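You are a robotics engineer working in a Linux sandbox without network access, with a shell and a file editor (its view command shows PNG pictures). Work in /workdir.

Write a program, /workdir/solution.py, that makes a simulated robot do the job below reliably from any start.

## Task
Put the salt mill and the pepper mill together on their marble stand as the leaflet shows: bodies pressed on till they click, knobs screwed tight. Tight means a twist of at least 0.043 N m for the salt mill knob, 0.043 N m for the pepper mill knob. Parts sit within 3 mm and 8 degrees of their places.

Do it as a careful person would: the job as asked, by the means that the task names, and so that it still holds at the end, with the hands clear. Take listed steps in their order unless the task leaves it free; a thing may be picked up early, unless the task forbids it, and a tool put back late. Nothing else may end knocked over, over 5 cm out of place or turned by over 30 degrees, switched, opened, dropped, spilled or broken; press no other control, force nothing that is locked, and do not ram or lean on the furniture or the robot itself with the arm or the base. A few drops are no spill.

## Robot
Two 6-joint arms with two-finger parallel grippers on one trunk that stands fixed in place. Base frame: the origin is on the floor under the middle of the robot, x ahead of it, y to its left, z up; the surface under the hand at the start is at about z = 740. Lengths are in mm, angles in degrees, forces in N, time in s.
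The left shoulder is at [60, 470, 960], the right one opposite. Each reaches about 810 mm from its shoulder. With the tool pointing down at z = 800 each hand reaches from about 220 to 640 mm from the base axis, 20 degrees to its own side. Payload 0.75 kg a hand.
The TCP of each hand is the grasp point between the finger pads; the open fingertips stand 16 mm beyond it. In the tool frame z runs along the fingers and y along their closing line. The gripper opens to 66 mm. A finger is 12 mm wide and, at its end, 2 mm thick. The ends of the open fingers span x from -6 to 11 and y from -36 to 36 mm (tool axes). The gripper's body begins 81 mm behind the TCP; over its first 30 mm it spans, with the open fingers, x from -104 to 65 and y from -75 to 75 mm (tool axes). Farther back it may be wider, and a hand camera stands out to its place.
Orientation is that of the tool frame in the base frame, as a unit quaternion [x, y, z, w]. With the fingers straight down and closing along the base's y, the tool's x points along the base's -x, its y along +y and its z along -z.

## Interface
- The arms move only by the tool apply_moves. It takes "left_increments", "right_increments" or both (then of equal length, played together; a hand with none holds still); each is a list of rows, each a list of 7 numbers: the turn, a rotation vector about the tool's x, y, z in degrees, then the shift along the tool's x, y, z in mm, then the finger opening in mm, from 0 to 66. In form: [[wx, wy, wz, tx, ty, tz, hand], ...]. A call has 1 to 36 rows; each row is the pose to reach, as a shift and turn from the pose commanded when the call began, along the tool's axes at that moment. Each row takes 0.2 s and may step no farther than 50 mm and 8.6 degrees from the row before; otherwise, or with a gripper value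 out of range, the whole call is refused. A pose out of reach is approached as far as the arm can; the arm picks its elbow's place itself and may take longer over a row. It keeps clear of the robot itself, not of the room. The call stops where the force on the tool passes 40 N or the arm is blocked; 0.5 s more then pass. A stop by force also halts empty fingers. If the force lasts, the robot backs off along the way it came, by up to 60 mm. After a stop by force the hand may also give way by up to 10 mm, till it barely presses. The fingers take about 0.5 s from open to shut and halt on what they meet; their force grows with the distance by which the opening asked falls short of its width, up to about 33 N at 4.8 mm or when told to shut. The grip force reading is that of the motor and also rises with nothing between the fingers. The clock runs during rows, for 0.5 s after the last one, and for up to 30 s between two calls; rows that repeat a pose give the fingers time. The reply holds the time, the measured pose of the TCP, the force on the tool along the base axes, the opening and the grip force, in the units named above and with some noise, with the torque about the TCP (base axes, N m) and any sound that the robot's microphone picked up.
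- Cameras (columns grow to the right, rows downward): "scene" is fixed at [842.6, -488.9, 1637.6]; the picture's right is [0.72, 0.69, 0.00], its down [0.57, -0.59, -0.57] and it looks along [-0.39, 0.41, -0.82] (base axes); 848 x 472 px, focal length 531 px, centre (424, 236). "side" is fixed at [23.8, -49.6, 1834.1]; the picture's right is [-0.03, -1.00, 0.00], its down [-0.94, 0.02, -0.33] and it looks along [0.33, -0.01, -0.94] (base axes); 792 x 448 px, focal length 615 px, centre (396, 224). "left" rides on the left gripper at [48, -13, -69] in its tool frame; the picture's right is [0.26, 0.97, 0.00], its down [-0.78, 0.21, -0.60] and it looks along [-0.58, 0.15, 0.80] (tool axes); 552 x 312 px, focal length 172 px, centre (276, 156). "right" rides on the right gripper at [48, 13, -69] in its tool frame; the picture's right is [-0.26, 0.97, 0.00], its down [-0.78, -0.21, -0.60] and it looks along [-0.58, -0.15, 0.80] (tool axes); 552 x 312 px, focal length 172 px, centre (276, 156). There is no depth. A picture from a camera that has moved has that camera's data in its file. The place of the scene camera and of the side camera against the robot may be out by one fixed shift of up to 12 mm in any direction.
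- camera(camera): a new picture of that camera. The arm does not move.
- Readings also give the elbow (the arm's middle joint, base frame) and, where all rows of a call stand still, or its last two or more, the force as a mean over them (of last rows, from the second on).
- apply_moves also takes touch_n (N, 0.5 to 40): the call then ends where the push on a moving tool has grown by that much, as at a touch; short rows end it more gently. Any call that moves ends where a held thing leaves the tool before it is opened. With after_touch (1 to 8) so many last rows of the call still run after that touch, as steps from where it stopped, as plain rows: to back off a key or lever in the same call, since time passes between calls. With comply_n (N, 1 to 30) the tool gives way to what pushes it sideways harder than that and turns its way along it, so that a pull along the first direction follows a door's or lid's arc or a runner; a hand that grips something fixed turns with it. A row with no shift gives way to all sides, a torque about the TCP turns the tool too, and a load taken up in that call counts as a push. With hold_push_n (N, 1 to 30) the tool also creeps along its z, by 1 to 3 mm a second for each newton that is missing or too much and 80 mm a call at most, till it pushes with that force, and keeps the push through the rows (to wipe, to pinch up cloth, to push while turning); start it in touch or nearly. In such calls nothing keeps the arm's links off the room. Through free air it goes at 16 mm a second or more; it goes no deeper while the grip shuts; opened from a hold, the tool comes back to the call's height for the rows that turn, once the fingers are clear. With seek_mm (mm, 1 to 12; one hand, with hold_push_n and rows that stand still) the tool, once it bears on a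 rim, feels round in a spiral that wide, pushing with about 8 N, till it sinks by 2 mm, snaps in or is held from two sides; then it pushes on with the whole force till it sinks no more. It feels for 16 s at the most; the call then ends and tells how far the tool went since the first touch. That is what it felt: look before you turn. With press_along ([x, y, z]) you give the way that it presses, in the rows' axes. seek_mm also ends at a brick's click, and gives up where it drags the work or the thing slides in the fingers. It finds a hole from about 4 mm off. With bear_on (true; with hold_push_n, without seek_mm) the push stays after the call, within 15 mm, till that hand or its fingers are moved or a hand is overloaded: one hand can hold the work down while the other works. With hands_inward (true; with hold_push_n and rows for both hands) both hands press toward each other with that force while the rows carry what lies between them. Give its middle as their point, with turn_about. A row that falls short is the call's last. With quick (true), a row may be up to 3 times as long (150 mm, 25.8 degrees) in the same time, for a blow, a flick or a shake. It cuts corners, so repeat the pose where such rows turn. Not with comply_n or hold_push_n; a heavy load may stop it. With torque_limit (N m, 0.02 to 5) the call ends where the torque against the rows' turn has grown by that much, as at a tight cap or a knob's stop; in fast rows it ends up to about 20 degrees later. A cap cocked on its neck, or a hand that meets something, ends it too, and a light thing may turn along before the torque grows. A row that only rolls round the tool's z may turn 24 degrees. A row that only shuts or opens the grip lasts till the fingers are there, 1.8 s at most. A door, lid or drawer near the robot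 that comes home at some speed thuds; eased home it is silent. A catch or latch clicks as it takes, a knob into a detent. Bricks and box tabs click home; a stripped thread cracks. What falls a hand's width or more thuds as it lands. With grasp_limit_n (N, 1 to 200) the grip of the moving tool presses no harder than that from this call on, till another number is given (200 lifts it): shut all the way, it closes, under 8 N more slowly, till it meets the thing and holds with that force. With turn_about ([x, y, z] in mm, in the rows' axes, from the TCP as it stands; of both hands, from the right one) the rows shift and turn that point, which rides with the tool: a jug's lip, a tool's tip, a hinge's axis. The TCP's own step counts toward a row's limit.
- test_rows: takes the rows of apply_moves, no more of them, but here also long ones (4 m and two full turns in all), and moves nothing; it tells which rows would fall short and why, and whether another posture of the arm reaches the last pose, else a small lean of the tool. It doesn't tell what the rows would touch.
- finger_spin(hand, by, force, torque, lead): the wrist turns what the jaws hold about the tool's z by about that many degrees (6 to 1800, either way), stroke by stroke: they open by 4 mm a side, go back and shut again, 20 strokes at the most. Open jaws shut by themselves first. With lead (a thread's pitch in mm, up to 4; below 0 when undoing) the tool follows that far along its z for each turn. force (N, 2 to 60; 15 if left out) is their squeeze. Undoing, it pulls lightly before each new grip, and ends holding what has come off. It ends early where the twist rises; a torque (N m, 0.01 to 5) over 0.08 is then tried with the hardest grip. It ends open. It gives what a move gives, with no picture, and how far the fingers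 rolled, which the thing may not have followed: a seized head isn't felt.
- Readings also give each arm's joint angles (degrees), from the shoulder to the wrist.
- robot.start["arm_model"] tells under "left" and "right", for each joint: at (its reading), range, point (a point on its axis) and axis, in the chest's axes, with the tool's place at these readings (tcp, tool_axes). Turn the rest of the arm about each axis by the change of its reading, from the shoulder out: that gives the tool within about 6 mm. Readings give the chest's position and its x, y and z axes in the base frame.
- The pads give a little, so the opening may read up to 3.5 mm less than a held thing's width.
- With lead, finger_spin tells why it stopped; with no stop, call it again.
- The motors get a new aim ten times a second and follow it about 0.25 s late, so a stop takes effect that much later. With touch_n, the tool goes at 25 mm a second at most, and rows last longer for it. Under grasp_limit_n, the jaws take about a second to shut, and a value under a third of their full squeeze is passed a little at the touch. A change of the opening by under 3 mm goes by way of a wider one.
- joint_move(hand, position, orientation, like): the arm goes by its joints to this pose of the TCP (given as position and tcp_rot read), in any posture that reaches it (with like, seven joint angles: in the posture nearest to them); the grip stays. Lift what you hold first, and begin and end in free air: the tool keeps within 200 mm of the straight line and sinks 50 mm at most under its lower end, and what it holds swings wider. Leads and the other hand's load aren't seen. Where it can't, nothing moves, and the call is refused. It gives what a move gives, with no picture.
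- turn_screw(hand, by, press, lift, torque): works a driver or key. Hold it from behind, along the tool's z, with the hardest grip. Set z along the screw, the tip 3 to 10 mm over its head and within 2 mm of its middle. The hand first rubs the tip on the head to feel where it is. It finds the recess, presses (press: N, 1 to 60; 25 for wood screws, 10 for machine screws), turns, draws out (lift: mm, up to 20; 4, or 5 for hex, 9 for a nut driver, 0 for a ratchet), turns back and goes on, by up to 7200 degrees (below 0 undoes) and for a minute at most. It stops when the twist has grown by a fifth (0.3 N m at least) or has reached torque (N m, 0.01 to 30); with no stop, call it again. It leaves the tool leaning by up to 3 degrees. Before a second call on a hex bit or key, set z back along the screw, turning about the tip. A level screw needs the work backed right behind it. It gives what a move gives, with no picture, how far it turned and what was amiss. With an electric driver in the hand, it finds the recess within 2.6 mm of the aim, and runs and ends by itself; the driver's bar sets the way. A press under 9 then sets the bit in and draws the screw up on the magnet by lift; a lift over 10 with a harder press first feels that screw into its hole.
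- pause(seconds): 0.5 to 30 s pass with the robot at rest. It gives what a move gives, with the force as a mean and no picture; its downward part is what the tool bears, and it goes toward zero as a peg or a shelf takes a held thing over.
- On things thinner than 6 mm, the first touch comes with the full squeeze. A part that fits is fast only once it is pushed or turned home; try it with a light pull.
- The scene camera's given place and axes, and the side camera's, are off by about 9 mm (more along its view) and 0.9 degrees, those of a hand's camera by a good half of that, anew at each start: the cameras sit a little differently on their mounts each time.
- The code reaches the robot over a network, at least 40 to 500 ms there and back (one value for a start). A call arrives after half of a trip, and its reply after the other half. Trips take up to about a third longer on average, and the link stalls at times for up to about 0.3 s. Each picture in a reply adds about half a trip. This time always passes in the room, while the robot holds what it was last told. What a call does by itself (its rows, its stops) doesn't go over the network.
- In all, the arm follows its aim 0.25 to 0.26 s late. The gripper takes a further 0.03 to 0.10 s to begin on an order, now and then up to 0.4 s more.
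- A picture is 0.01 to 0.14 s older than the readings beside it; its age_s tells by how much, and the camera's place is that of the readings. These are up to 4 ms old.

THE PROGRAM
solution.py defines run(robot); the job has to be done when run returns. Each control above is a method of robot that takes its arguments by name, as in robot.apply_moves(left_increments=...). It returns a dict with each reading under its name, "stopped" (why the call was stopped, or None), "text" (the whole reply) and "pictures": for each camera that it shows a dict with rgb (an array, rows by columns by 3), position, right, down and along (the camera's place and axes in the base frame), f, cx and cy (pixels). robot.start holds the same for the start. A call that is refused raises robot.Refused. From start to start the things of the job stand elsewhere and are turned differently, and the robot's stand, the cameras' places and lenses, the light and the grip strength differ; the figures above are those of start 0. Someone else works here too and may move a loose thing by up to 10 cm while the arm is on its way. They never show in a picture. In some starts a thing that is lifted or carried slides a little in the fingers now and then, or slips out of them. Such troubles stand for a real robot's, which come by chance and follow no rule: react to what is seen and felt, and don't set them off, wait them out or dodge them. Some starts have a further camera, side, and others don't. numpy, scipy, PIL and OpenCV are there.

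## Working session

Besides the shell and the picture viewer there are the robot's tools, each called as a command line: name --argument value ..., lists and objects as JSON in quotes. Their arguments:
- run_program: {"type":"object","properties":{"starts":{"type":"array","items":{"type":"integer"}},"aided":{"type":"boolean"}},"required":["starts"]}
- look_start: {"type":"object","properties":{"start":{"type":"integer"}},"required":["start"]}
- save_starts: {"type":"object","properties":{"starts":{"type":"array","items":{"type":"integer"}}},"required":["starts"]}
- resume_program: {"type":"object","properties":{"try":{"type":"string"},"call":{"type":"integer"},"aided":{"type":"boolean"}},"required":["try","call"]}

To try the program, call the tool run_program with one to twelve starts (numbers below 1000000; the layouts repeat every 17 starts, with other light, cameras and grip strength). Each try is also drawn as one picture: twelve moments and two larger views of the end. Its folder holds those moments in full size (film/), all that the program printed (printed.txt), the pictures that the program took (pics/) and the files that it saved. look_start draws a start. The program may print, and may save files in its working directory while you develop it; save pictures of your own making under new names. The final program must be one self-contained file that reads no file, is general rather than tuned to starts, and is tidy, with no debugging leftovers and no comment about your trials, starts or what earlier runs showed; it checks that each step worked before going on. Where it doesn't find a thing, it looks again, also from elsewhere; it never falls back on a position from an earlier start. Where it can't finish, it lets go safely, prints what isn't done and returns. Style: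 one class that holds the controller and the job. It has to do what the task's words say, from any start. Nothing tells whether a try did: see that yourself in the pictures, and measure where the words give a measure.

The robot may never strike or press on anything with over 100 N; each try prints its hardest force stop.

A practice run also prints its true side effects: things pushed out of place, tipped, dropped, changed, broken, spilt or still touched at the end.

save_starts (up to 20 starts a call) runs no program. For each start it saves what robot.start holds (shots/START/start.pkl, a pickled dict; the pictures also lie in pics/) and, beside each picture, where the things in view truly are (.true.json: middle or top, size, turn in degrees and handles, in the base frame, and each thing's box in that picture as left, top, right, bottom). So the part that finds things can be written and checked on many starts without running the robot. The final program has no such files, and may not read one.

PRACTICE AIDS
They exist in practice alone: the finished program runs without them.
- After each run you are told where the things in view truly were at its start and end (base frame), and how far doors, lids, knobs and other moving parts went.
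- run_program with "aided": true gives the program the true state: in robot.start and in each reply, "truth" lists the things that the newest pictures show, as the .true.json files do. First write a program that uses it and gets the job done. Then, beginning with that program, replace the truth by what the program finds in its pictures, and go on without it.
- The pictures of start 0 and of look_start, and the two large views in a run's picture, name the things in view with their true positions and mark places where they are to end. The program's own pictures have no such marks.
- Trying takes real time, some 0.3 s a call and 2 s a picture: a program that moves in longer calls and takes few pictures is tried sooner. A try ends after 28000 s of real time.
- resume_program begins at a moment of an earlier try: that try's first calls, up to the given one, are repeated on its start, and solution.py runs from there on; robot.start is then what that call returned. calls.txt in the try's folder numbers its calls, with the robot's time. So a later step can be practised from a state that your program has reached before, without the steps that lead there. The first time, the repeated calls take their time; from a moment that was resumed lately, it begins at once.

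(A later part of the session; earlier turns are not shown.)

```bash
cd /workdir/dev; cat src/e_see.py
```

```text
    # ------------------------------------------------------------ seeing

    def picture(self, arm):
        picture = self.robot.camera(camera=arm.side)["pictures"][arm.side]
        self.doubt(arm.tool, READING_SPREAD)
        view = new_view(picture["rgb"], float(picture["f"]), np.float32([picture["cx"], picture["cy"]]) - 0.5,
                        arm=arm, joints=arm.joints, width=arm.width)
        self.cover(view, self.arms)
        return view

    def cover(self, view, arms):
        """Notes where grippers stand in a picture, and how far off."""
        view.camera = self.frame(view.arm.camera)
        view.cover[:] = np.inf
        for arm in arms:
            own = arm is view.arm
            pieces = [finger for piece in FINGER for finger in both_fingers(piece, view.width if own else arm.width)]
            for piece in pieces + ([] if own else PALM):
                points = apply(invert(view.camera) @ self.frame(arm.tool), piece)
                if points[:, 2].min() > 5 or own:
                    hull = cv2.convexHull(np.round(project(view, points) * 4).astype(np.int32))
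                    layer = cv2.fillConvexPoly(np.zeros(view.cover.shape, np.uint8), hull, 1, shift=2)
                    layer = cv2.polylines(layer, [hull], True, 1, 4, shift=2) > 0
                    view.cover[layer] = np.minimum(view.cover[layer], 0 if own else points[:, 2].mean() - 25)

    def visible(self, view, form, local, but=None):
        """The edges of a shape that no gripper and no known thing hides."""
        edges = edges_of(view, form, local)
        depth = apply(local, form.middle)[2] if form.box is None else edges.points[:, 2]
        edges = keep(edges, in_sight(view, edges.pixels, depth) & (edges.points[:, 2] > 20))
        back, sight = invert(self.frame(view.arm.camera)), apply(local, form.middle)
        for other in self.things:
            place = back @ self.frame(other)
            if other is not but and other.kind in ("board", "stand"):
                eye, points = invert(place)[:3, 3], apply(invert(place), edges.points)
                level = points + (eye - points) * (points[:, 2:] / (points[:, 2:] - eye[2]))
                over = [(np.abs(some[:, :2]) < other.form.box[1, :2]).all(1) for some in (points, level)]
                edges = keep(edges, over[0] | ~over[1] | (points[:, 2] > 0))
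            if other is not but and other.form.solids and len(edges.own):
                middle = apply(place, other.form.middle)
                apart = np.arccos(np.clip(unit(middle) @ unit(sight), -1, 1))
                if apart < 1.3 * (other.form.size / norm(middle) + form.size / norm(sight)):
                    eye, points = invert(place)[:3, 3], apply(invert(place), edges.points)
                    hidden = [blocks(solid, eye - at, points - at) for at, solid in other.form.solids]
                    edges = keep(edges, ~np.any(hidden, 0))
        return edges

    def fit_edges(self, view, node, form, local, spread, steps):
        """Fits a shape to a picture, near a pose in the camera's axes. Gives the match and what it tells."""
        edges, depth = self.visible(view, form, local, node), apply(local, form.middle)[2]
        if len(edges.own) < 10:
            return None
        if steps is None:
            field, codes = detail(view).field, doubled(edges.across)
        else:
            field = np.dstack([cv2.Sobel(steps, cv2.CV_32F, 1, 0), cv2.Sobel(steps, cv2.CV_32F, 0, 1)])
            codes = -edges.across
        field = field * (view.cover > depth)[..., None]
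        step = best_step(view, field, edges.points, codes, point_rates(edges, local), spread, self.random)
        unsure = (form.middle - invert(local)[:3, 3]) * SIZE_SPREAD / form.size * (node.kind in PARTS)
        for window in (2.5, 1.5):
            edges = self.visible(view, form, local @ twist(step), node)
            if len(edges.own) < 10:
                return None
            rates = pixel_rates(view, edges.points, point_rates(edges, local @ twist(step)))
            rates = (edges.across[..., None] * rates).sum(1)
            offsets, weights = find_edges(view, edges, window)
            offsets += rates @ step
            for width in (0.6 * window, 0.4 * window, 0.4 * window):
                trust = weights / (1 + ((offsets - rates @ step) / width) ** 2) ** 2
                information, pull = weigh_edges(rates, edges.across, offsets, trust, unsure)
                step = spread @ np.linalg.solve(np.eye(6) + information @ spread, pull)
        return Record(match=trust.mean() * (1.4 if form.coiled else 1), information=information, pull=pull)

    def track(self, view, node, form=None, steps=None, least=0.22):
        """Fits a node's edges to a picture and, if they match, takes that in.

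        With steps, an image in which the shape is brighter than its ground, the first search uses that.
        Gives the match, from 0 to 1, or None if too little of the node is in sight.
        """
        form = form or node.form
        local, slope = self.relation(node, view.arm.camera)
        middle = apply(local, form.middle)
        beside = np.any(np.abs(middle[:2]) > middle[2] * view.centre / view.focal + 2 * form.size)
        if beside or middle[2] < 30 or form.coiled and middle[2] > 195:
            return None
        fits = [self.fit_edges(view, node, variant, local, slope @ self.cov @ slope.T, steps)
                for variant in {"shaft": SHAFTS, "spring": COILS}.get(node.kind, [form])]
        best = max(filter(None, fits), key=lambda fit: fit.match, default=None)
        if best and best.match > least:
            self.absorb(slope, best.information, best.pull)
        return best and best.match

    def recapture(self, view, thing, nodes):
        """Tracks a thing again, allowing that some nodes are farther off than was thought, if it then matches well."""
        before = self.cov.copy()
        for node in nodes:
            self.doubt(node, [2, 2, 2, 0.3, 0.3, 0.3])
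        match = self.track(view, thing, least=0.38) or 0
        if match <= 0.38:
            self.cov = before
        return match * (match > 0.38)

    def showing(self, view, thing):
        """How many points on a thing's edges are in sight."""
        return len(self.visible(view, thing.form, invert(view.camera) @ self.frame(thing), thing).own)

    # ------------------------------------------------------------ calibrating

    def new_thing(self, kind, frame, spread, mill=None):
        """Adds a thing, or puts back one that was lost, with all that stands on it."""
        thing = next((lost for lost in self.lost if (lost.kind, lost.mill) == (kind, mill)), None)
        if thing:
            self.reset(thing, None, frame, spread)
        else:
            thing = self.new_node(kind, None, frame, spread, form=SHAPES[kind], mill=mill, handled=False)
        thing.fitted, thing.merit, thing.turns = False, 1, 0
        self.things += [thing] + [other for other in self.lost if other.parent is thing]
        self.lost = [other for other in self.lost if other is not thing and other.parent is not thing]
        return thing

    def lose(self, thing):
        """Notes that a thing is no longer where it was."""
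        self.attach(thing, None)
        self.lost += [other for other in self.things if other is thing or other.parent is thing]
        self.things = [other for other in self.things if other is not thing and other.parent is not thing]

    def miss(self, thing, trouble):
        """Fails, noting that a thing was looked or felt for in vain."""
        self.misses.append((thing.kind, self.frame(thing)[:3, 3]))
        self.lose(thing)
        raise RuntimeError(f"the {thing.kind} {trouble}")

    def all_of(self, kind):
        return [thing for thing in self.things if thing.kind == kind]

    def revisit(self, views):
        """Goes through earlier pictures, each with its arm as it was then."""
        now = [arm.joints for arm in self.arms]
        for view in views:
            self.read_joints(view.arm, view.joints)
            yield view
            view.camera = self.frame(view.arm.camera)
        for arm, joints in zip(self.arms, now):
            self.read_joints(arm, joints)

    def find_fingers(self, arm, views):
        """Places a camera on its hand by the fingers, which stay dark where the rest changes."""
        brightest = np.sort([view.rgb for view in views], 0)[-3:].mean(0)
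        view = new_view(brightest, views[0].focal, views[0].centre, arm=arm)
        view.noise = views[0].noise
        if (self.track(view, arm.tool, finger_shape(views[0].width), -detail(view).image[..., 0], 0.5) or 0) < 0.5:
            raise RuntimeError(f"the {arm.side} camera does not show its fingers as expected")

    def on_plane(self, view, height, step):
        """Where a level grid over the work area lies in a picture, and which of its points are seen."""
        x, y = np.meshgrid(*(np.arange(low, high, step) for low, high in AREA), indexing="ij")
        points = apply(invert(view.camera), np.c_[x.ravel(), y.ravel(), np.full(x.size, height)]).reshape(*x.shape, 3)
        pixels = project(view, points)
        return pixels, in_sight(view, pixels, points[..., 2]) & (points[..., 2] > 20) & (norm(points) < 520)

    def find_boards(self, views):
        """The two boards are the large patches that are redder than the table and as bright."""
        votes, counts = 0, 0.5
        for view in views:
            pixels, seen = self.on_plane(view, BOARD_TOP, 4)
            light, red = np.moveaxis(lookup(detail(view).image, pixels)[..., :2], -1, 0)
            bright = seen & (light > np.percentile(light[seen], 75) - 0.45)
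            view.table_red = np.percentile(red[bright], 15)
            votes, counts = votes + (bright & (lookup(wood(view), pixels) > 0.1)), counts + seen
        patches = cv2.morphologyEx((votes / counts > 0.4).astype(np.uint8), cv2.MORPH_OPEN, np.ones((7, 7)))
        for contour in cv2.findContours(patches, cv2.RETR_EXTERNAL, cv2.CHAIN_APPROX_NONE)[0]:
            corners = cv2.boxPoints(cv2.minAreaRect(contour))[:, ::-1] * 4 + AREA[:, 0]
            short, long = sorted(np.diff(corners[:3], axis=0), key=norm)
            if abs(norm(long) - 270) < 55 and abs(norm(short) - 240) < 55:
                frame = pose([*corners.mean(0), BOARD_TOP], about(2, np.arctan2(long[1], long[0]) / RAD))
                self.new_thing("board", frame, [15, 15, 0.2, 0.1, 0.1, 6])

    def calibrate(self, views):
        """Learns the arms' and cameras' errors from the fingers and the boards."""
        for arm in self.arms:
            self.find_fingers(arm, [view for view in views if view.arm is arm])
        for view in self.revisit(views):
            self.cover(view, [view.arm])
        self.find_boards(views)
        if not self.all_of("board"):
            raise RuntimeError("the boards are not in sight")
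        pairs = [(view, board) for view in views for board in self.all_of("board")]
        pairs.sort(key=lambda pair: -self.showing(*pair))
        for _ in range(2):
            for view, (_, board) in zip(self.revisit([view for view, _ in pairs]), pairs):
                self.track(view, board, steps=wood(view), least=0.35)
        for board, (kind, ahead) in itertools.product(self.all_of("board"), FITTINGS.items()):
            place = pose([0, ahead * np.sign(board.local[0, 1]), 0])
            self.reset(self.new_thing(kind, place, np.zeros(6)), board, place, np.zeros(6))

    # ------------------------------------------------------------ finding

    def clearance_from(self, thing, points):
        """Distance of points from a thing's box or bounding cylinder; below 0 inside it."""
        own, form = apply(invert(self.frame(thing)), points), thing.form
        if form.box is None:
            out = np.stack([norm(own[..., :2]) - np.interp(own[..., 2], *form.girth),
                            np.abs(own[..., 2] - form.height / 2) - form.height / 2], -1)
        else:
            out = np.abs(own - form.box.mean(0)) - (form.box[1] - form.box[0]) / 2
        return norm(np.maximum(out, 0)) + np.minimum(out.max(-1), 0)

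    def ground(self, places):
        """Height of the surface at some places, and how far each is from a step in it."""
        height, margin = np.full(len(places), TABLE), np.full(len(places), 99.0)
        for slab in self.all_of("board") + self.all_of("stand"):
            frame = self.frame(slab)
            out = (np.abs((places[:, :2] - frame[:2, 3]) @ frame[:2, :2]) - slab.form.box[1, :2]).max(1)
            height[out < 0], margin = frame[2, 3], np.minimum(margin, np.abs(out))
        return height, margin

    def unsettle(self, thing, shift, tip):
        """A resting thing may be off sideways by a shift, and be tipped by an angle if it is at an edge."""
        frame = self.frame(thing)
        middle, lying = apply(frame, thing.form.middle), lean(frame) > 70
        if tip and thing.kind != "shaft" and not (thing.handled and 3 < lean(frame) < 177):
            tip *= self.ground(middle[None])[1][0] < (thing.form.size if lying else thing.form.radius + 3)
        spread = [shift, shift, 0.3 + (tip > 0), 0.3 + tip, 0.3 + tip, 1 + 2 * lying]
        self.doubt(thing, spread, invert(frame) @ pose(middle))

    def resting(self, form, places, tilts):
        """Poses of a part with its middle over some places, tilted about level axes, on what lies there."""
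        sizes = norm(tilts)[:, None]
        tilts = unit(tilts) * np.select([sizes < 6, sizes > 172, np.abs(sizes - 90) < 25], [0, 180, form.lying], sizes)
        axes = turn(np.c_[tilts, np.zeros(len(tilts))])
        sine, cosine = norm(axes[:, :2, 2]), axes[:, 2, 2]
        corners = form.solids[0][1].corners
        lowest = (cosine[:, None] * corners[:, 1] - sine[:, None] * corners[:, 0]).min(1)
        origins = places - axes[:, :2, 2] * form.height / 2
        foot = origins + np.where((sine < 0.9)[:, None], unit(axes[:, :2, 2]) * form.radius * (sine > 0.1)[:, None],
                                  places - origins)
        return pose(np.c_[origins, self.ground(foot)[0] - lowest], axes)

    def explain(self, views, things):
        """Takes known things out of the pictures, so that the search for others ignores them."""
        for view in views:
            for thing in things:
                local = invert(view.camera) @ self.frame(thing)
                for corners in thing.form.hulls:
                    points = apply(local, corners)
                    if points[:, 2].min() > 10:
                        hull = cv2.convexHull(np.round(project(view, points) * 4).astype(np.int32))
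                        cv2.fillConvexPoly(view.free, hull, 0, shift=2)
                        cv2.polylines(view.free, [hull], True, 0, 3, shift=2)
            view.clues = {}

    def unexplained(self, views):
        """A 2 mm map of how far each place is from edges that run every way, as those of a part do."""
        total, count = 0, 0.5
        for view in views:
            field = detail(view).field * view.free[..., None]
            mixed = cv2.GaussianBlur(norm(field), (0, 0), 2.5) - norm(cv2.GaussianBlur(field, (0, 0), 2.5))
            pixels, seen = self.on_plane(view, BOARD_TOP + 4, 2)
            free = lookup(view.free, pixels) * seen
            total, count = total + lookup(mixed, pixels) * free, count + free
        return 2 * cv2.distanceTransform((total / count < 0.05).astype(np.uint8), cv2.DIST_L2, 3)

    def match(self, views, form, frames, blur):
        """How well a shape's edges show in the nearest pictures, at poses close to one another."""
        total, count = 0, 25 / (1 + blur) + np.zeros(len(frames))
        typical = frames[norm(frames[:, :3, 3] - frames[:, :3, 3].mean(0)).argmin()]
        backs = invert(np.array([view.camera for view in views]))
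        middles, used = apply(backs @ typical, form.middle), 0
        limits = middles[:, 2:] * views[0].centre / views[0].focal + form.size + 20
        facing = (middles[:, 2] > 50) & (np.abs(middles[:, :2]) < limits).all(1) & (norm(middles) < 480 + form.size)
        for i in np.flatnonzero(facing)[np.argsort(norm(middles[facing]))]:
            view = views[i]
            if used > 5 and form.box is None:
                break
            edges = edges_of(view, form, backs[i] @ typical, 2.5 + 2 * blur)
            rows = (backs[i, :3] @ frames).astype(np.float32).reshape(-1, 4)
            points = (rows[:, :3] @ edges.own.T.astype(np.float32) + rows[:, 3:]).reshape(len(frames), 3, -1)
            values = lookup(clues(view, form.coiled, blur), project(view, points.swapaxes(1, 2))) / np.float32(254)
            codes = doubled(edges.across)
            weights = np.c_[2 * codes, -codes.sum(1), np.zeros(len(codes))].astype(np.float32)
            shown = values[..., 2].mean(1)
            total += shown * (values.reshape(len(frames), -1) @ weights.ravel())
            count += shown * values[..., 2].sum(1)
            used += values[..., 2].mean() ** 3
        return total / count

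    def polish(self, views, kind, frames_of, guess, spread, blurs):
        """Improves the numbers that give a pose by trying others around them."""
        for blur in blurs:
            tries = guess + np.r_[0 * guess[None], self.random.standard_normal((100, len(guess))) * spread]
            frames = frames_of(tries)
            match = self.match(views, SHAPES[kind], frames, blur)
            guess, spread = tries[match.argmax()], spread * 0.6
        return Record(kind=kind, frame=frames[match.argmax()], match=match.max())

    def candidates(self, views, kind, distance, tilts, rest=None):
        """The best poses of a round shape among the places that are still unexplained, and where one was lost."""
        def frames_of(tries):
            if rest is not None:
                return pose(np.c_[tries[:, :2], np.full(len(tries), rest)])
            return self.resting(form, tries[:, :2], tries[:, 2:])

        form = SHAPES[kind]
        step = float(np.clip(form.size / 6, 2.5, 5)) if rest is None else 3.0
        places = np.stack(grid(*(np.arange(low, high - 2, step) for low, high in AREA)), 1)
        cells = ((places - AREA[:, 0]) / 2).astype(int)
        likely = distance[cells[:, 0], cells[:, 1]] < 0.55 * form.size
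        for thing in self.lost:
            if thing.kind == kind:
                likely |= norm(places - apply(self.frame(thing), form.middle)[:2]) < 15
        places = places[likely]
        tiles = np.unique(places // 100, axis=0, return_inverse=True)[1].ravel()
        rows, found = [np.zeros((0, 5))], []
        for tile in np.unique(tiles):
            for tilt in tilts:
                here = places[tiles == tile]
                if 5 < norm(tilt) < 70:
                    here = here[self.ground(here)[1] < form.radius + 2]
                if len(here):
                    guesses = np.c_[here, np.tile(tilt, (len(here), 1))]
                    rows.append(np.c_[guesses, self.match(views, form, frames_of(guesses), 1 if step < 4 else 2)])
        rows = np.concatenate(rows)
        for low, high in ((0, 5), (5, 70), (70, 120), (120, 181)):
            alike = rows[(norm(rows[:, 2:4]) >= low) & (norm(rows[:, 2:4]) < high)]
            for _ in range(14):
                if len(alike) and alike[:, 4].max() > 0.07:
                    guess = alike[alike[:, 4].argmax(), :4]
                    alike = alike[norm(alike[:, :2] - guess[:2]) > 0.8 * form.size]
                    spread = np.array([0.6 * step] * 2 + [8.0 * (low > 0)] * 2)
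                    found.append(self.polish(views, kind, frames_of, guess, spread, (1, 1, 1, 0, 0)))
        return found

    def tone(self, views, frame, radius, height):
        """Mean brightness and colour, against the table's, on a circle round the z of a pose."""
        circle = about(2, np.arange(0, 360, 15))[:, :, 0] * radius + UP * height
        values = []
        for view in views:
            points = apply(invert(view.camera) @ frame, circle)
            pixels = project(view, points)
            seen = (lookup(view.free, pixels[None])[0] > 0) & (points[:, 2] > 50) & (norm(points) < 480)
            values += list(logged(lookup(view.rgb, pixels[None])[0][seen]) - view.table)
        return np.mean(values or [np.zeros(3)], 0)

    def leaflet_candidates(self, views):
        def frames_of(tries):
            return pose(np.c_[tries[:, :2], np.full(len(tries), TABLE + 1.5)],
                        about(2, tries[:, 2]) @ about(1, LEAFLET_LEAN))

        form, found = SHAPES["leaflet"], []
        for heading in range(-12, 13, 4):
            tries = np.stack(grid(np.arange(480.0, 780, 5), np.arange(-240, 240, 6), [heading]), 1)
            guess = tries[self.match(views, form, frames_of(tries), 2).argmax()]
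            found.append(self.polish(views, "leaflet", frames_of, guess, np.array([4, 4, 2.0]), (2, 1, 1, 0)))
        return found

    def stand_candidates(self, views, distance):
        """Poses of the stand from pairs of seats, of which that of the salt mill is the brighter."""
        def frames_of(tries):
            return pose(np.c_[tries[:, :2], np.full(len(tries), STAND_TOP)], about(2, tries[:, 2]))

        seat, found = SHAPES["seat"], []
        seats = self.candidates(views, "seat", distance, STANDING[:1], STAND_TOP)
        for first in sorted(seats, key=lambda fit: -fit.match)[:5]:
            others = first.frame @ pose(about(2, np.arange(0, 360, 0.5)) @ (SEATS["pepper"] - SEATS["salt"]))
            pair = [first.frame, others[self.match(views, seat, others, 1).argmax()]]
            pepper, salt = (frame[:3, 3] for frame in sorted(pair, key=lambda at: self.tone(views, at, 29.4, 5)[0]))
            heading = np.arctan2(*(pepper - salt)[1::-1]) / RAD
            guess = np.r_[(salt - about(2, heading) @ SEATS["salt"])[:2], heading]
            found.append(self.polish(views, "stand", frames_of, guess, np.ones(3), (1, 0, 0)))
        return found

    def shaft_candidates(self, views):
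        """Poses of shafts that stand in the boards' sockets."""
        def frames_of(tries):
            return pose(np.c_[tries, np.full(len(tries), BOARD_TOP + 2)])

        return [self.polish(views, "shaft", frames_of, self.frame(socket)[:2, 3], np.full(2, 3.0), (1, 1, 0, 0))
                for socket in self.all_of("socket")]

    def thing(self, kind, mill=None):
        return next((thing for thing in self.things if (thing.kind, thing.mill) == (kind, mill)), None)

    def missing(self):
        """Kind and mill of each thing whose place is not known."""
        wanted = [("leaflet", None), ("stand", None)] + [(kind, mill) for kind in TONES for mill in SEATS]
        riding = [(thing.kind, thing.mill) for thing in self.lost if thing.parent]
        return [name for name in wanted if not self.thing(*name) and name not in riding]

    def merit(self, views, fit, mill):
        """How likely a fit is to be that mill's part, by its edges, its colour, how it lies and any misses there."""
        if mill is None:
            return fit.match - 0.35
        circle, *tones = TONES[fit.kind]
        light, yellow = self.tone(views, fit.frame, *circle)[[0, 2]] - tones[list(SEATS).index(mill)]
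        own_side = 1e-5 * fit.frame[1, 3] * (1 if mill == "salt" else -1)
        chance = (0.17 if fit.kind == "spring" else 0.25) + (0.15 if fit.kind == "shaft" else 0.04) * (lean(fit.frame) > 1)
        merit = fit.match - chance + own_side - max(abs(light) - 0.27, 0) - 2 * max(abs(yellow) - 0.11, 0)
        return merit * 0.5 ** sum(kind == fit.kind and norm(fit.frame[:3, 3] - at) < 40 for kind, at in self.misses)

    def room_for(self, fit):
        """Whether a fit is clear of the things that are known; only a dropped part can lie on the stand."""
        if fit.kind not in PARTS:
            return True
        axis = apply(fit.frame, np.outer([0.4, 1, 1.6], SHAPES[fit.kind].middle))
        for thing in self.things:
            if thing.kind in PARTS and self.clearance_from(thing, axis).min() < 2:
                return False
            if thing.kind == "stand" and not self.dropped(fit.kind):
                if self.clearance_from(thing, np.r_[axis[1, :2], BOARD_TOP]) < 0:
                    return False
        return True

    def dropped(self, kind):
        """Whether a part of this kind has been lost after a hand had taken it."""
        return any(thing.kind == kind and thing.handled and not thing.parent for thing in self.lost)

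    def choose(self, views, fits):
        """Adds, for the missing things, the fits that are best together and do not overlap."""
        options = [(self.merit(views, fit, mill), fit, mill) for fit in filter(self.room_for, fits)
                   for kind, mill in self.missing() if kind == fit.kind]
        options = [option for option in options if option[0] > 0]
        if not options:
            return
        merits, fits, mills = zip(*options)
        axes = np.array([apply(fit.frame, np.outer([0.4, 1, 1.6], SHAPES[fit.kind].middle)) for fit in fits])
        radii = np.array([getattr(SHAPES[fit.kind], "radius", 0) for fit in fits])
        gaps = norm(axes[:, None, :, None] - axes[None, :, None]).min((2, 3))
        rivals = np.eye(len(fits))[np.argwhere(np.triu(gaps < 0.8 * (radii[:, None] + radii), 1))].sum(1)
        namesakes = [[(fit.kind, mill) == name for fit, mill in zip(fits, mills)] for name in self.missing()]
        chosen = milp(-np.array(merits), integrality=1, constraints=LinearConstraint(np.r_[rivals, namesakes], ub=1)).x
        known = len(self.things)
        for i in np.flatnonzero(chosen > 0.5):
            thing = self.new_thing(fits[i].kind, fits[i].frame, np.zeros(6), mills[i])
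            thing.merit = merits[i]
            upset = thing.kind in PARTS and lean(thing.local) > 1
            self.unsettle(thing, 2, 3 * (upset or thing.kind == "shaft"))
        self.explain(views, self.things[known:])

    def find_things(self, views):
        """Searches the pictures for all that is missing, then fits the new things to them."""
        for view in views:
            view.free = cv2.erode(np.isinf(view.cover).astype(np.uint8), np.ones((3, 3)), borderValue=0)
            pixels, seen = self.on_plane(view, TABLE, 10)
            bare = logged(lookup(view.rgb, pixels)[seen])
            bare = bare[bare[:, 0] > np.percentile(bare[:, 0], 75) - 0.45]
            view.table = np.median(bare[bare[:, 1] < np.percentile(bare[:, 1], 10) + 0.06], 0)
        self.explain(views, [thing for thing in self.things if thing.kind not in ("board", "socket")])
        known, kinds = len(self.things), {kind for kind, _ in self.missing()}
        if "leaflet" in kinds:
            self.choose(views, self.leaflet_candidates(views))
        if "stand" in kinds:
            self.choose(views, self.stand_candidates(views, self.unexplained(views)))
        if "shaft" in kinds:
            self.choose(views, self.shaft_candidates(views))
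        self.explain(views, self.all_of("socket"))
        distance, fits = self.unexplained(views), []
        for kind, tilts in REST_TILTS.items():
            if kind in dict(self.missing()):
                tumbles = self.dropped(kind) and kind not in ("shaft", "ring", "spring")
                fits += self.candidates(views, kind, distance, np.r_[tilts, TUMBLED] if tumbles else tilts)
        self.choose(views, fits)
        for view in self.revisit(views):
            for thing in self.things[known:]:
                if not thing.parent:
                    self.track(view, thing)
        return [thing for thing in self.things[known:] if thing.kind in PARTS and not thing.parent]
```

```bash
cd /workdir/dev; cat src/f_plan.py
```

```text
    # ------------------------------------------------------------ planning

    def other(self, arm):
        return self.arms[arm is self.arms[0]]

    def skin(self, arm, joints, opening, load=None):
        """Points on the hand and its load, then along the forearm, and the room that each needs."""
        points, room = hand_skin(2 * round(opening / 2))
        if load:
            points = np.r_[points, apply(load.local, load.form.skin)]
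            room = np.r_[room, np.zeros(len(load.form.skin))]
        links = chain(arm.side, joints + arm.offsets)
        shares = np.linspace(0, 1, 11)[:, None]
        forearm = links.wrist[:, None] + shares * (links.elbow - links.wrist)[:, None]
        points = np.concatenate([apply(links.tool @ arm.tool.local, points), forearm], 1)
        return apply(arm.parent.local, points), np.r_[room, np.full(len(shares), LINK_RADIUS)]

    def gap_to_arm(self, points, room, arm, postures, opening=None):
        """How near some sets of points come to an arm in any of some postures."""
        theirs, needed = self.skin(arm, np.array(postures), opening or arm.width, arm.held)
        gaps = np.full(points.shape[:2], 99.0)
        for part, radius in ((needed < LINK_RADIUS, 5), (needed == LINK_RADIUS, LINK_RADIUS)):
            cloud = theirs[:, part].reshape(-1, 3)
            near = ((points > cloud.min(0) - 130) & (points < cloud.max(0) + 130)).all(2)
            distance = cKDTree(cloud).query(points[near], distance_upper_bound=radius + 80)[0]
            gaps[near] = np.minimum(gaps[near], distance - radius)
        return (gaps - room).min(1)

    def gaps(self, arm, joints, opening, load=None, ignore=(), others=None):
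        """How near the arm comes, in each posture, to the table, the robot and each thing."""
        points, room = self.skin(arm, joints, opening, load)
        other = self.other(arm)
        trunk = np.maximum(points[..., 0] - 180, points[..., 2] - 845)
        pedestal = np.maximum(norm(points[..., :2] - SHOULDERS[arm.side][:2]) - 100, points[..., 2] - 1010)
        gaps = [(points[..., 2] - self.floor - room).min(1),
                (np.minimum(trunk, pedestal) - room)[:, room < LINK_RADIUS].min(1),
                self.gap_to_arm(points, room, other, [other.joints] if others is None else others)]
        low = points[..., 2] - room < ABOVE_ALL + 110
        index, near, needed = np.nonzero(low)[0], points[low], np.broadcast_to(room, low.shape)[low]
        for thing in self.things:
            if not any(thing is skipped for skipped in (arm.held, *ignore)):
                corners = apply(self.frame(thing), thing.form.bounds)
                close = np.ones(len(near), bool)
                for axis in range(3):
                    close &= np.abs(near[:, axis] - corners[:, axis].mean()) < np.ptp(corners[:, axis]) / 2 + 30 + needed
                gaps.append(np.full(len(joints), 99.0))
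                np.minimum.at(gaps[-1], index[close], self.clearance_from(thing, near[close]) - needed[close])
        return np.minimum(np.stack(gaps, 1), 30)

    def rate(self, arm, paths, bends, opening, wanted=8.0, **options):
        """The joints along each of some paths of the tool, and what each path costs in strain and risk."""
        joints, strains = self.joints_for(arm, paths, bends[:, None])
        cost = strains.max(1)
        cost[np.abs(np.diff(joints, axis=1)).max((1, 2), initial=0) > 50] = np.inf
        for step in range(paths.shape[1]):
            able = np.flatnonzero(np.isfinite(cost))
            if len(able):
                gaps = self.gaps(arm, joints[able, step], opening, **options)
                risk = (np.maximum(1 - gaps / wanted, 0) ** 2).sum(1)
                cost[able] += np.where(gaps.min(1) > wanted / 2 - 4.5, 4 * risk / paths.shape[1] ** 0.5, np.inf)
        return joints, cost

    def routes(self, arm, goal):
        """Ways to a posture, as lists of postures: the direct one, raised ones, and then random ones."""
        start, lift = arm.joints, np.array([0, -1, 0, 0, 0, 0])
        yield [goal]
        for height in (6, 12, 20, 30):
            yield [(start + goal) / 2 + 1.5 * height * lift, goal]
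            yield [start + height * lift, goal]
            yield [goal + height * lift, goal]
            yield [start + height * lift, goal + height * lift, goal]
        for _ in range(40):
            ends = np.array([start, goal]) + self.random.uniform(5, 50, (2, 1)) * [0, -1, 0.6, 0, 0, 0]
            yield [*(ends + self.random.normal(0, [10, 0, 12, 10, 12, 10], (2, 6))), goal]

    def travel(self, arm, goal):
        """Goes to a posture by a way that keeps clear of everything."""
        best = (-np.inf, None)
        ends = self.gaps(arm, np.array([arm.joints, goal]), arm.opening, arm.held).min(1)
        for stops in self.routes(arm, goal):
            stops = np.clip(stops, JOINT_LOW + 3, JOINT_HIGH - 3)
            stops[:-1, 4] = np.copysign(np.maximum(np.abs(stops[:-1, 4]), 15), stops[:-1, 4])
            corners = np.r_[[arm.joints], stops]
            path = np.concatenate([swept(start, end) for start, end in zip(corners, corners[1:])])
            places = chain(arm.side, path).tool[:, :3, 3]
            needed = (ends[:, None] + 0.3 * norm(places - places[[0, -1], None])).min(0).clip(max=28)
            spare = (self.gaps(arm, path, arm.opening, arm.held).min(1) - needed).min()
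            if spare > best[0]:
                best = (spare, stops)
            if spare > -3:
                break
        if best[0] < -18:
            raise RuntimeError(f"the {arm.side} arm has no free way")
        for joints in best[1]:
            self.swing(arm, joints)
        self.call(arm, "pause", seconds=0.6)

    def lift_for(self, frame):
        """How far to raise a part that lies at a pose, so that it comes free."""
        on_mill = any(shaft.fitted and norm((self.frame(shaft) - frame)[:2, 3]) < 12 for shaft in self.all_of("shaft"))
        return max(60, (STAND_TOP + ROD_TIP + HOVER - frame[2, 3]) * on_mill)

    def rate_picks(self, arm, tools, bends, opening, lift, ignore=()):
        """Rates tool poses for taking a part; the first posture of each is at the standoff."""
        paths = [backed(tools, way) for way in (STANDOFF, STANDOFF / 2, 15, 0)] + [shifted(tools, UP * lift)]
        joints, cost = self.rate(arm, np.stack(paths, 1), bends, opening, ignore=ignore)
        return joints, cost + 8 * tools[:, 2, 1] ** 2

    def pick_cost(self, part, frame):
        """The cost of the easiest way to take up a part."""
        heading, tilt, bend = grid(np.arange(0, 360, 15), np.r_[GRASP_TILTS, ALL_TILTS], (1, -1))
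        tools = backed(squared(frame) @ grasps(PARTS[part.kind].hold, heading, tilt), 4 * (lean(frame) > 45))
        best = np.inf
        for (opening, aside, enough), arm in itertools.product(ways_to_straddle(part.kind), self.arms):
            if best >= enough:
                costs = self.rate_picks(arm, tools @ pose(aside), bend, opening, self.lift_for(frame))[1]
                best = min(best, costs.min())
        return best

    def plan_puts(self, arm, part, holds, goal, rise):
        """Rates the ways to lower a part, held in some ways, from a height onto a goal."""
        spin, which, bend = grid(np.arange(0, 360, 10), np.arange(len(holds)), (1, -1))
        tools = squared(goal) @ pose(axes=about(2, spin)) @ holds[which]
        paths = [shifted(tools, UP * height) for height in np.linspace(rise, 0, int(rise / 40) + 2)]
        joints, cost = self.rate(arm, np.stack(paths + retreat_from(tools), 1), bend, opening_for(part.kind),
                                 ignore=[part])
        return Record(which=which, joints=joints, cost=cost + 8 * tools[:, 2, 1] ** 2)

    def plan_transfer(self, part, frame, goal, rise, tilts=GRASP_TILTS, endwise=False):
        """The best grasp with which one arm can take a part from a pose to a goal, and its cost."""
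        best, height = Record(cost=np.inf), part.form.height / 2 if endwise else PARTS[part.kind].hold
        pinches = np.array([apply(end, UP * height) for end in (frame, goal)])
        shallow = np.clip(10.5 - pinches[:, 2] + self.ground(pinches)[0], 0, 5).max()
        heading, tilt, bend = grid(np.arange(0, 360, 15), tilts, (1, -1))
        centred = backed(squared(frame) @ grasps(height, heading, tilt, endwise), shallow)
        ignore = [] if np.allclose(frame, self.frame(part)) else [part]
        for (opening, aside, enough), arm in itertools.product(ways_to_straddle(part.kind, endwise), self.arms):
            if best.cost < enough:
                break
            tools = centred @ pose(aside)
            joints, cost = self.rate_picks(arm, tools, bend, opening, self.lift_for(frame), ignore)
            total = cost + (np.minimum(np.abs(tilt - 25), np.abs(tilt + 25) + 15) / 30) ** 2
            able = np.unique(tilt[total < min(total.min() + 12, best.cost)])
            if len(able):
                puts = self.plan_puts(arm, part, backed(grasps(height, 0, able, endwise), shallow), goal, rise)
                onward = dict(zip(able, (puts.cost[puts.which == which].min() for which in range(len(able)))))
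                total += [1.5 * onward.get(angle, np.inf) for angle in tilt]
                i = total.argmin()
                if total[i] < best.cost:
                    best = Record(arm=arm, hold=invert(frame) @ tools[i], joints=joints[i, 0], opening=opening,
                                  endwise=endwise, cost=total[i], pick_cost=cost[i])
        return best

    def free_spots(self, part):
        """Places where a part can be set down, the handiest first."""
        spots = np.stack(grid(np.arange(300.0, 520, 20), np.arange(-400, 401, 20)), 1)
        height, margin = self.ground(spots)
        spots = np.c_[spots, height]
        room = np.min([self.clearance_from(thing, spots + 10 * UP) - 30 * (thing.kind == "stand")
                       for thing in self.things if thing is not part and thing.kind != "board"], 0)
        merit = np.minimum(room, 90) - 0.1 * np.abs(spots[:, 1]) - 0.1 * np.abs(spots[:, 0] - 380)
        size = part.form.size if part.kind == "shaft" else part.form.radius
        merit[(room < size + 15) | (margin < size + 4)] = -np.inf
        while np.isfinite(merit.max()):
            spot = spots[merit.argmax()]
            merit[norm(spots - spot) < 70] = -np.inf
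            yield spot

    def resting_places(self, part):
        """Poses in which a part can be set down: standing, if it can stand, and then lying."""
        for tilts in (STANDING[:1], headings_at(90, 4))[part.kind == "shaft":]:
            for spot in itertools.islice(self.free_spots(part), 8):
                yield from self.resting(part.form, np.tile(spot[:2], (len(tilts), 1)), tilts)

    def plan_relay(self, part):
        """A grasp that gets a part to a pose on a free spot from which it can go on to its mill.

        The part is stood up if that can be done; else it is laid down so that it is easier to get at.
        A small one that lies too close to something is taken by its ends.
        """
        frame, best = self.frame(part), Record(cost=np.inf)
        endwise = not np.isfinite(self.pick_cost(part, frame))
        if endwise and (part.form.size > 20 or lean(frame) < 45):
            return best
        for stop in self.resting_places(part):
            if best.cost < 20 or np.isfinite(best.cost) and lean(stop) > lean(best.stop) + 45:
                break
            tilts = (-90, 90) if endwise else ALL_TILTS if lean(stop) > 45 else GRASP_TILTS
            plan = self.plan_transfer(part, frame, stop, HOVER, tilts, endwise)
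            if plan.cost < best.cost:
                plan.stop, plan.cost = stop, plan.cost + self.plan_transfer(part, stop, *self.destination(part)).cost
                best = min(best, plan, key=lambda option: option.cost)
        return best

    def plan_view(self, arm, point, distance, slant, shunned, others=None):
        """A posture that gives a clear sight of a point, at about a slant from the vertical and not along some lines."""
        heading, tilt, bend = grid(np.arange(0, 360, 15), np.arange(-75, 76, 15), (1, -1))
        tools = backed(pose(point, pointing(heading, tilt)), distance)
        joints, cost = self.rate(arm, tools[:, None], bend, 66, 25.0, others=others)
        eyes = apply(tools, arm.camera.local[:3, 3])
        sights = unit(eyes - point)
        rays = point + sights[:, None] * np.arange(36, distance + 50, 8)[:, None]
        other = self.other(arm)
        hidden = [self.gap_to_arm(rays, 0, other, [other.joints] if others is None else others)]
        hidden += [self.clearance_from(thing, rays).min(1) for thing in self.things
                   if thing.form.box is None and thing.kind != "shaft" and norm((self.frame(thing)[:3, 3] - point)[:2]) > 30]
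        cost += np.clip(12 - np.min(hidden, 0), 0, 15) / 3 + ((np.arccos(sights[:, 2]) / RAD - slant) / 22) ** 2
        cost += np.maximum(32 - joints[:, 0, 2], 0) / 3 + sum(4 * (sights @ unit(line)) ** 4 for line in shunned)
        return joints[cost.argmin(), 0] if np.isfinite(cost.min()) else None

    def rate_holds(self, arm, top, kind):
        """Rates grasps all round a mill's top or knob, given in the top's axes, in the order that tightens."""
        spec = SCREWING[kind]
        tilt, bend, heading = grid(spec.tilts, (1, -1), spec.sense * STROKE_STEP * np.arange(360 / STROKE_STEP))
        holds = grasps(spec.height, heading, tilt)
        paths = np.stack([backed(self.frame(top) @ holds, way) for way in (70, 35, 0)], 1)
        joints, cost = self.rate(arm, paths, bend, spec.opening, others=[self.parked(self.other(arm))])
        return Record(arm=arm, kind=kind, holds=holds, joints=joints, cost=cost + spec.flat * (90 - np.abs(tilt)))

    def plan_screwing(self, top):
        """How one hand holds a mill's top or knob still, and through which grasps the other turns the other part."""
        best, ring = Record(cost=np.inf), round(360 / STROKE_STEP)
        for arm in self.arms:
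            hands = [self.rate_holds(arm, top, "top"), self.rate_holds(self.other(arm), top, "knob")]
            for still, moving in (hands, hands[::-1]):
                able, first = np.flatnonzero(np.isfinite(moving.cost)), np.arange(len(moving.cost))[:, None]
                points, room = self.skin(moving.arm, moving.joints[able, -1], SCREWING[moving.kind].opening)
                choice = still.cost + 6 * (still.kind == "knob")
                for _ in range(10):
                    i, cost = choice.argmin(), moving.cost.copy()
                    if choice[i] >= best.cost or not len(able):
                        break
                    gaps = self.gap_to_arm(points, room, still.arm, [still.joints[i, -1]], PARTS[still.kind].width)
                    cost[able] += np.where(gaps > 3, np.maximum(1 - gaps / 15, 0) ** 2, np.inf)
                    for steps in range(2, 17):
                        runs = first - first % ring + (first + np.arange(steps + 1)) % ring
                        total = choice[i] + cost[runs].max(1) + 50 / steps
                        total[np.abs(np.diff(moving.joints[runs, -1], axis=1)).max((1, 2)) > 25] = np.inf
                        if total.min() < best.cost:
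                            run = runs[total.argmin()]
                            best = Record(cost=total.min(), stroke=moving.holds[run])
                            best.still, best.moving = (
                                Record(arm=hand.arm, kind=hand.kind, hold=hand.holds[k], joints=hand.joints[k, 0])
                                for hand, k in ((still, i), (moving, run[0])))
                    choice[norm(turn_of(still.holds[:, :3, :3] @ still.holds[i, :3, :3].T)) < 19] = np.inf
        if not np.isfinite(best.cost):
            raise RuntimeError("the hands cannot reach top and knob together")
        return best

    def parked(self, arm):
        """The posture in which an arm is out of the way."""
        return self.joints_for(arm, pose(SHOULDERS[arm.side] + [210, 0, 80], pointing(0, 0)), 1)[0]
```

```bash
cd /workdir/dev; cat src/c_core.py src/d_move.py; sed -n 1,110p src/a_geom.py
```

```text
class MillJob:
    """Controller and job."""

    def __init__(self, robot):
        self.robot = robot
        self.nodes, self.things, self.lost, self.misses, self.given_up = [], [], [], [], []
        self.last_sound, self.mill_in_work = {}, None
        self.floor = ABOVE_ALL
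        self.cov = np.zeros((0, 0))
        self.random = np.random.default_rng(0)
        self.arms = [self.new_arm(side, robot.start) for side in SHOULDERS]
        self.read(robot.start)

    # ------------------------------------------------------------ the filter

    def new_node(self, kind, parent, local, spread, **more):
        """Adds a frame whose place in its parent is known as well as the spread says."""
        size = len(self.cov)
        self.cov = np.pad(self.cov, (0, 6))
        self.cov[size:, size:] = np.diag(np.square(spread))
        node = Record(kind=kind, parent=parent, local=local, at=slice(size, size + 6), **more)
        self.nodes.append(node)
        return node

    def new_arm(self, side, reply):
        base = self.new_node("base", None, np.eye(4), np.zeros(6))
        self.doubt(base, BASE_SPREAD, pose(SHOULDERS[side]))
        arm = self.new_node("arm", base, None, JOINT_SPREAD, side=side, offsets=np.zeros(6), held=None,
                            play=np.zeros((2, 6)), lag_doubt=np.zeros((2, 6)), way=np.zeros(6), way_out=[],
                            span=66, opening=66.0)
        read = self.read_pose(side, reply)
        arm.joints = solve(side, read, np.sign(reply[side + "_joint angles"][5]))[0]
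        arm.aim = arm.joints.copy()
        arm.tool = self.new_node("tool", arm, np.eye(4), FLEX_SPREAD)
        arm.camera = self.new_node("camera", arm.tool, invert(read) @ camera_pose(reply["pictures"][side]), MOUNT_SPREAD)
        return arm

    def frame(self, node):
        """The best guess of a node's true pose."""
        return np.eye(4) if node is None else self.frame(node.parent) @ node.local

    def slope(self, node):
        """How a node's pose, in its own axes, depends on the filter's state."""
        if node is None:
            return np.zeros((6, len(self.cov)))
        out = carry_over(node.local) @ self.slope(node.parent)
        if node.kind == "arm":
            rates = jacobian(node.side, node.joints + node.offsets, node.local[:3, 3])
            out[:, node.at] = np.kron(np.eye(2), node.local[:3, :3].T) @ rates
        else:
            out[:, node.at] += np.eye(6)
        return out

    def relation(self, node, other):
        """A node's pose as seen from another, and how it depends on the state."""
        local = invert(self.frame(other)) @ self.frame(node)
        return local, self.slope(node) - carry_over(local) @ self.slope(other)

    def absorb(self, slope, information, pull):
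        """Takes in a measurement, given in information form."""
        spread = self.cov @ slope.T
        gain = spread @ np.linalg.inv(np.eye(len(slope)) + information @ slope @ spread)
        step = gain @ pull
        self.cov -= gain @ information @ spread.T
        self.cov = (self.cov + self.cov.T) / 2
        for node in self.nodes:
            if node.kind == "arm":
                node.offsets = node.offsets + step[node.at]
                node.local = chain(node.side, node.joints + node.offsets).tool
            else:
                node.local = node.local @ twist(step[node.at])

    def attach(self, node, parent):
        """From now on the node moves with another parent."""
        node.local, slope = self.relation(node, parent)
        node.parent = parent
        self.cov[node.at] = slope @ self.cov
        self.cov[:, node.at] = self.cov @ slope.T

    def reset(self, node, parent, local, spread):
        """Forgets what was known of a node and puts it somewhere."""
        node.parent, node.local = parent, local
        self.cov[node.at] = self.cov[:, node.at] = 0
        self.doubt(node, spread)

    def turn_round(self, part):
        """Takes the other end of a part for its top."""
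        flip = pose(UP * part.form.height, about(0, 180))
        part.local = part.local @ flip
        self.cov[part.at] = carry_over(flip) @ self.cov[part.at]
        self.cov[:, part.at] = self.cov[:, part.at] @ carry_over(flip).T

    def doubt(self, node, spread, pivot=np.eye(4)):
        """A node may have moved by this much, along and about the axes of a pivot given in its own frame."""
        spans = carry_over(invert(pivot)) * spread
        self.cov[node.at, node.at] += spans @ spans.T

    def jostle(self, mill, spread):
        """What stands of a mill may have shifted sideways as a whole."""
        spans = np.zeros((len(self.cov), 2))
        for part in self.things:
            if part.fitted and part.mill == mill:
                spans[part.at][:3] = spread * part.local[:2, :3].T
        self.cov += spans @ spans.T

    def take_in(self, node, other, point, place, spread):
        """Takes in that a point on a node's axis lies at a place in another's frame, as nearly as the spread says."""
        local, slope = self.relation(node, other)
        rows = local[:3, :3] @ carry_over(pose(UP * point))[:3] @ slope
        information = np.diag(1 / np.square(spread))
        self.absorb(rows, information, information @ (place - apply(local, UP * point)))

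    # ------------------------------------------------------------ readings

    @staticmethod
    def read_pose(side, reply):
        return pose(reply[side + "_position"], Rotation.from_quat(reply[side + "_tcp_rot"]).as_matrix())

    def read(self, reply):
        for arm in self.arms:
            side = arm.side
            bend = np.copysign(1, reply[side + "_joint angles"][5])
            self.read_joints(arm, solve(side, self.read_pose(side, reply), bend)[0])
            arm.width = reply[side + "_grip_width"]
            arm.force = np.array(reply[side + "_wrist_force"])
            arm.moment = np.array(reply[side + "_moment"])
        return reply

    def read_joints(self, arm, joints):
        """Takes a new reading; what the arm's flex was known to be fades as the posture changes."""
        keep = np.exp(-norm((joints - arm.joints) / FLEX_RANGE))
        arm.joints, arm.local = joints, chain(arm.side, joints + arm.offsets).tool
        arm.tool.local = twist(keep * twist_of(arm.tool.local))
        self.cov[arm.tool.at] *= keep
        self.cov[:, arm.tool.at] *= keep
        self.doubt(arm.tool, FLEX_SPREAD * np.sqrt(1 - keep ** 2))


    # ------------------------------------------------------------ moving

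    def joints_for(self, arm, tools, bend=None):
        """The joint readings at which the tool truly has these poses, and how awkward each posture is."""
        bend = np.sign(arm.joints[4] + arm.offsets[4]) if bend is None else bend
        joints, stretch = solve(arm.side, invert(arm.parent.local) @ tools @ invert(arm.tool.local), bend)
        return joints - arm.offsets, strain(joints - arm.offsets, stretch)

    def aims_for(self, arm, path):
        """The commands that make the joints follow a path, in spite of their sag and friction."""
        aims, aim, last = [], arm.aim, arm.joints
        for joints in path:
            rising, falling = joint_lag(arm.side, joints) + arm.play
            moves = np.abs(joints - last) > 0.01
            aim = np.where(moves, joints - np.where(joints > last, rising, falling), aim)
            arm.way = np.where(moves, np.sign(joints - last), arm.way)
            last = np.where(moves, joints, last)
            aims.append(aim)
        return aims

    def learn_lag(self, arm, before, asked):
        """Corrects the joints' expected lag after a free move; the shoulder's only for the way that it was sent."""
        ways = arm.way * np.array([[1], [-1]]) > 0
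        error = (ways * (arm.joints - arm.aim - joint_lag(arm.side, arm.joints) - arm.play)).sum(0)
        counts = ~IS_SHOULDER | ways & (np.abs(asked - before) > 0.04)
        arm.lag_doubt += (LAG_SPREAD ** 2 - arm.lag_doubt) * min(0.04 + norm(asked - before) / 60, 1)
        doubt = np.maximum(arm.lag_doubt, 0.3 * (error ** 2 - 3 * LANDING_SPREAD ** 2))
        gain = counts * doubt / (doubt + LANDING_SPREAD ** 2)
        arm.play = np.clip(arm.play + gain * error, -PLAY_LIMIT, PLAY_LIMIT)
        arm.lag_doubt *= 1 - gain

    def call(self, arm, name, **arguments):
        """Moves an arm and notes what is heard; fails if the arm is stopped or loses what it holds."""
        reply = self.read(getattr(self.robot, name)(**arguments))
        for sound in re.findall("snap|pop", str(reply.get("heard"))):
            self.last_sound[self.mill_in_work] = sound
        if reply["stopped"]:
            arm.aim = arm.joints.copy()
        for hand in self.arms:
            if hand.held and hand.width < 0.8 * PARTS[hand.held.kind].width - 1.5:
                part, hand.held = hand.held, None
                self.lose(part)
                raise RuntimeError(f"the {part.kind} slipped out of the fingers")
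        if reply["stopped"]:
            raise RuntimeError(reply["stopped"])

    def command(self, arm, aims, pace=20.0, **options):
        """Sends joint commands as rows that step no farther than the pace."""
        steps, last = [], arm.aim
        for aim in aims:
            ends = chain(arm.side, np.array([last, aim])).tool
            way = twist_of(invert(ends[0]) @ ends[1])
            count = int(max(norm(way[:3]) / pace, norm(way[3:]) / 8.2, np.abs(aim - last).max() / 12)) + 1
            steps += [last + (aim - last) * (i + 1) / count for i in range(count)]
            last = aim
        for first in range(0, len(steps), 36):
            some = np.array(steps[first:first + 36])
            ways = invert(chain(arm.side, arm.aim).tool) @ chain(arm.side, some).tool
            rows = np.c_[turn_of(ways[:, :3, :3]), ways[:, :3, 3], np.full(len(some), arm.opening)]
            arm.aim = some[-1]
            self.call(arm, "apply_moves", **{arm.side + "_increments": rows.tolist()}, **options)

    def glide(self, arm, *goals, pace=20.0, free=True):
        """Takes the tool through some poses in straight lines."""
        frames, last = [], self.frame(arm.tool)
        for goal in goals:
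            way, angle = goal[:3, 3] - last[:3, 3], turn_of(goal[:3, :3] @ last[:3, :3].T)
            count = int(max(norm(way) / (0.9 * pace), norm(angle) / 7.6)) + 1
            shares = np.arange(1, count + 1)[:, None] / count
            frames += list(pose(last[:3, 3] + shares * way, turn(shares * angle) @ last[:3, :3]))
            last = goal
        path = np.r_[[arm.joints], self.joints_for(arm, np.array(frames))[0]]
        if np.abs(np.diff(path, axis=0)).max() > 45:
            raise RuntimeError("the wrist cannot follow a straight line here")
        self.command(arm, self.aims_for(arm, path[1:]), pace)
        if free:
            self.learn_lag(arm, path[max(len(path) - 4, 0)], path[-1])

    def nudge(self, arm, frame, goal, scales, free=True):
        """Brings a frame that rides with the tool to a near goal. The shoulder turns back only if it has to.

        The scales are the errors that count alike: sideways, in height, in lean and in spin.
        """
        weights = 1 / np.repeat(scales, [2, 1, 2, 1])
        wanted = weights * np.r_[goal[:3, 3] - frame[:3, 3], turn_of(goal[:3, :3] @ frame[:3, :3].T)]
        rates = weights[:, None] * jacobian(arm.side, arm.joints + arm.offsets, frame[:3, 3])
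        full, spared = (np.linalg.solve(used.T @ used + 0.03 * np.eye(6), wanted @ used)
                        for used in (rates, rates * ~IS_SHOULDER))
        step = spared if full[1] * arm.way[1] < 0 and norm(rates @ (full - spared)) < 1.2 else full
        before = arm.joints
        self.command(arm, self.aims_for(arm, [before + step]), 8.0)
        if free:
            self.learn_lag(arm, before, before + step)

    def swing(self, arm, joints, splits=2):
        """Goes through free air to another posture, each joint turning evenly.

        Where the joints' friction reads as a force, the first stretch is gone slowly.
        """
        before, rest, load = arm.joints, arm.aim, arm.held
        arm.aim = self.aims_for(arm, [joints])[0]
        tool = chain(arm.side, arm.aim).tool
        like = np.insert((arm.aim - JOINT_ZERO) * JOINT_SIGN[arm.side], 2, 0.0)
        try:
            self.call(arm, "joint_move", hand=arm.side, position=tool[:3, 3].tolist(), like=like.tolist(),
                      orientation=Rotation.from_matrix(tool[:3, :3]).as_quat().tolist())
            self.learn_lag(arm, before, joints)
        except self.robot.Refused as refusal:
            arm.aim = rest
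            if not splits:
                raise RuntimeError(str(refusal)) from None
            halfway = before + np.outer([0.5, 0.35, 0.65], joints - before)
            self.swing(arm, halfway[np.minimum(np.abs(halfway[:, 4]), 15).argmax()], splits - 1)
            self.swing(arm, joints, splits - 1)
        except RuntimeError:
            if not splits or arm.held is not load:
                raise
            share = min(8 / np.abs(joints - arm.joints).max(), 1)
            self.command(arm, self.aims_for(arm, [arm.joints + share * (joints - arm.joints)]), pace=6.0)
            self.swing(arm, joints, splits - 1)

    def relax(self, arm):
        """Takes the push off an arm without moving it."""
        arm.way = np.zeros(6)
        self.command(arm, [arm.joints - (joint_lag(arm.side, arm.joints) + arm.play).mean(0)])

    def grip(self, arm, opening, force=None):
        """Sets the fingers, with the arm at rest."""
        if opening != arm.opening:
            arm.opening = float(opening)
            self.command(arm, [arm.aim], **({"grasp_limit_n": force} if force else {}))

"""Assembles a salt mill and a pepper mill on their marble stand.

Lengths are in mm, angles in degrees, poses are 4 x 4 matrices in the base frame.

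The hand cameras find the parts by their outlines. One Kalman filter holds the errors of the arms,
of the cameras and of every thing, so that each picture calibrates the robot and places the parts.
"""
import contextlib
import functools
import itertools
import math
import re
from types import SimpleNamespace as Record

import cv2
import numpy as np
from scipy.optimize import LinearConstraint, milp
from scipy.spatial import cKDTree
from scipy.spatial.transform import Rotation

RAD = np.pi / 180
UP = np.array([0.0, 0.0, 1.0])


# ---------------------------------------------------------------- poses

def turn(vector):
    """Rotation matrix of a rotation vector."""
    return Rotation.from_rotvec(np.asarray(vector, float) * RAD).as_matrix()


def turn_of(matrix):
    """Rotation vector of a rotation matrix."""
    return Rotation.from_matrix(matrix).as_rotvec() / RAD


def about(axis, angle):
    """Rotation matrices about the coordinate axis 0, 1 or 2."""
    angle = np.asarray(angle, float) * RAD
    i, j = (axis + 1) % 3, (axis + 2) % 3
    out = np.zeros(angle.shape + (3, 3))
    out[..., axis, axis] = 1
    out[..., i, i] = out[..., j, j] = np.cos(angle)
    out[..., j, i] = np.sin(angle)
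    out[..., i, j] = -out[..., j, i]
    return out


def pose(place=(0, 0, 0), axes=np.eye(3)):
    place = np.asarray(place, float)
    out = np.zeros(np.broadcast_shapes(place.shape[:-1], axes.shape[:-2]) + (4, 4))
    out[..., :3, :3], out[..., :3, 3], out[..., 3, 3] = axes, place, 1
    return out


def invert(frame):
    axes = np.swapaxes(frame[..., :3, :3], -1, -2)
    return pose(-(axes @ frame[..., :3, 3:])[..., 0], axes)


def apply(frame, points):
    """Points given in a frame (or in each of several), in the parent's coordinates."""
    points = np.asarray(points)
    if points.ndim == 1:
        return frame[..., :3, :3] @ points + frame[..., :3, 3]
    return points @ np.swapaxes(frame[..., :3, :3], -1, -2) + frame[..., None, :3, 3]


def shifted(frame, shift):
    """A pose moved along the base axes."""
    return pose(shift) @ frame


def twist(step):
    """The pose of a small step: three shifts and three turns."""
    return pose(step[..., :3], turn(step[..., 3:]))


def twist_of(frame):
    return np.r_[frame[:3, 3], turn_of(frame[:3, :3])]


def carry_over(frame):
    """Matrix that takes a small step of a parent to the step that a frame fixed in it makes."""
    back = frame[:3, :3].T
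    out = np.zeros((6, 6))
    out[:3, :3] = out[3:, 3:] = back
    out[:3, 3:] = back @ np.cross(np.eye(3), frame[:3, 3]).T * RAD
    return out


def norm(vectors):
    return np.sqrt((np.asarray(vectors) ** 2).sum(-1))


def unit(vectors):
    return vectors / (norm(vectors)[..., None] + 1e-12)


def lean(frame):
    """Angle between the z of a pose and the vertical."""
    return np.arccos(np.clip(frame[..., 2, 2], -1, 1)) / RAD


def upright(frame):
    """The smallest rotation that stands the z of a pose upright."""
    return turn(unit(np.cross(frame[:3, 2] + [1e-9, 0, 0], UP)) * lean(frame))


def pointing(heading, tilt):
```

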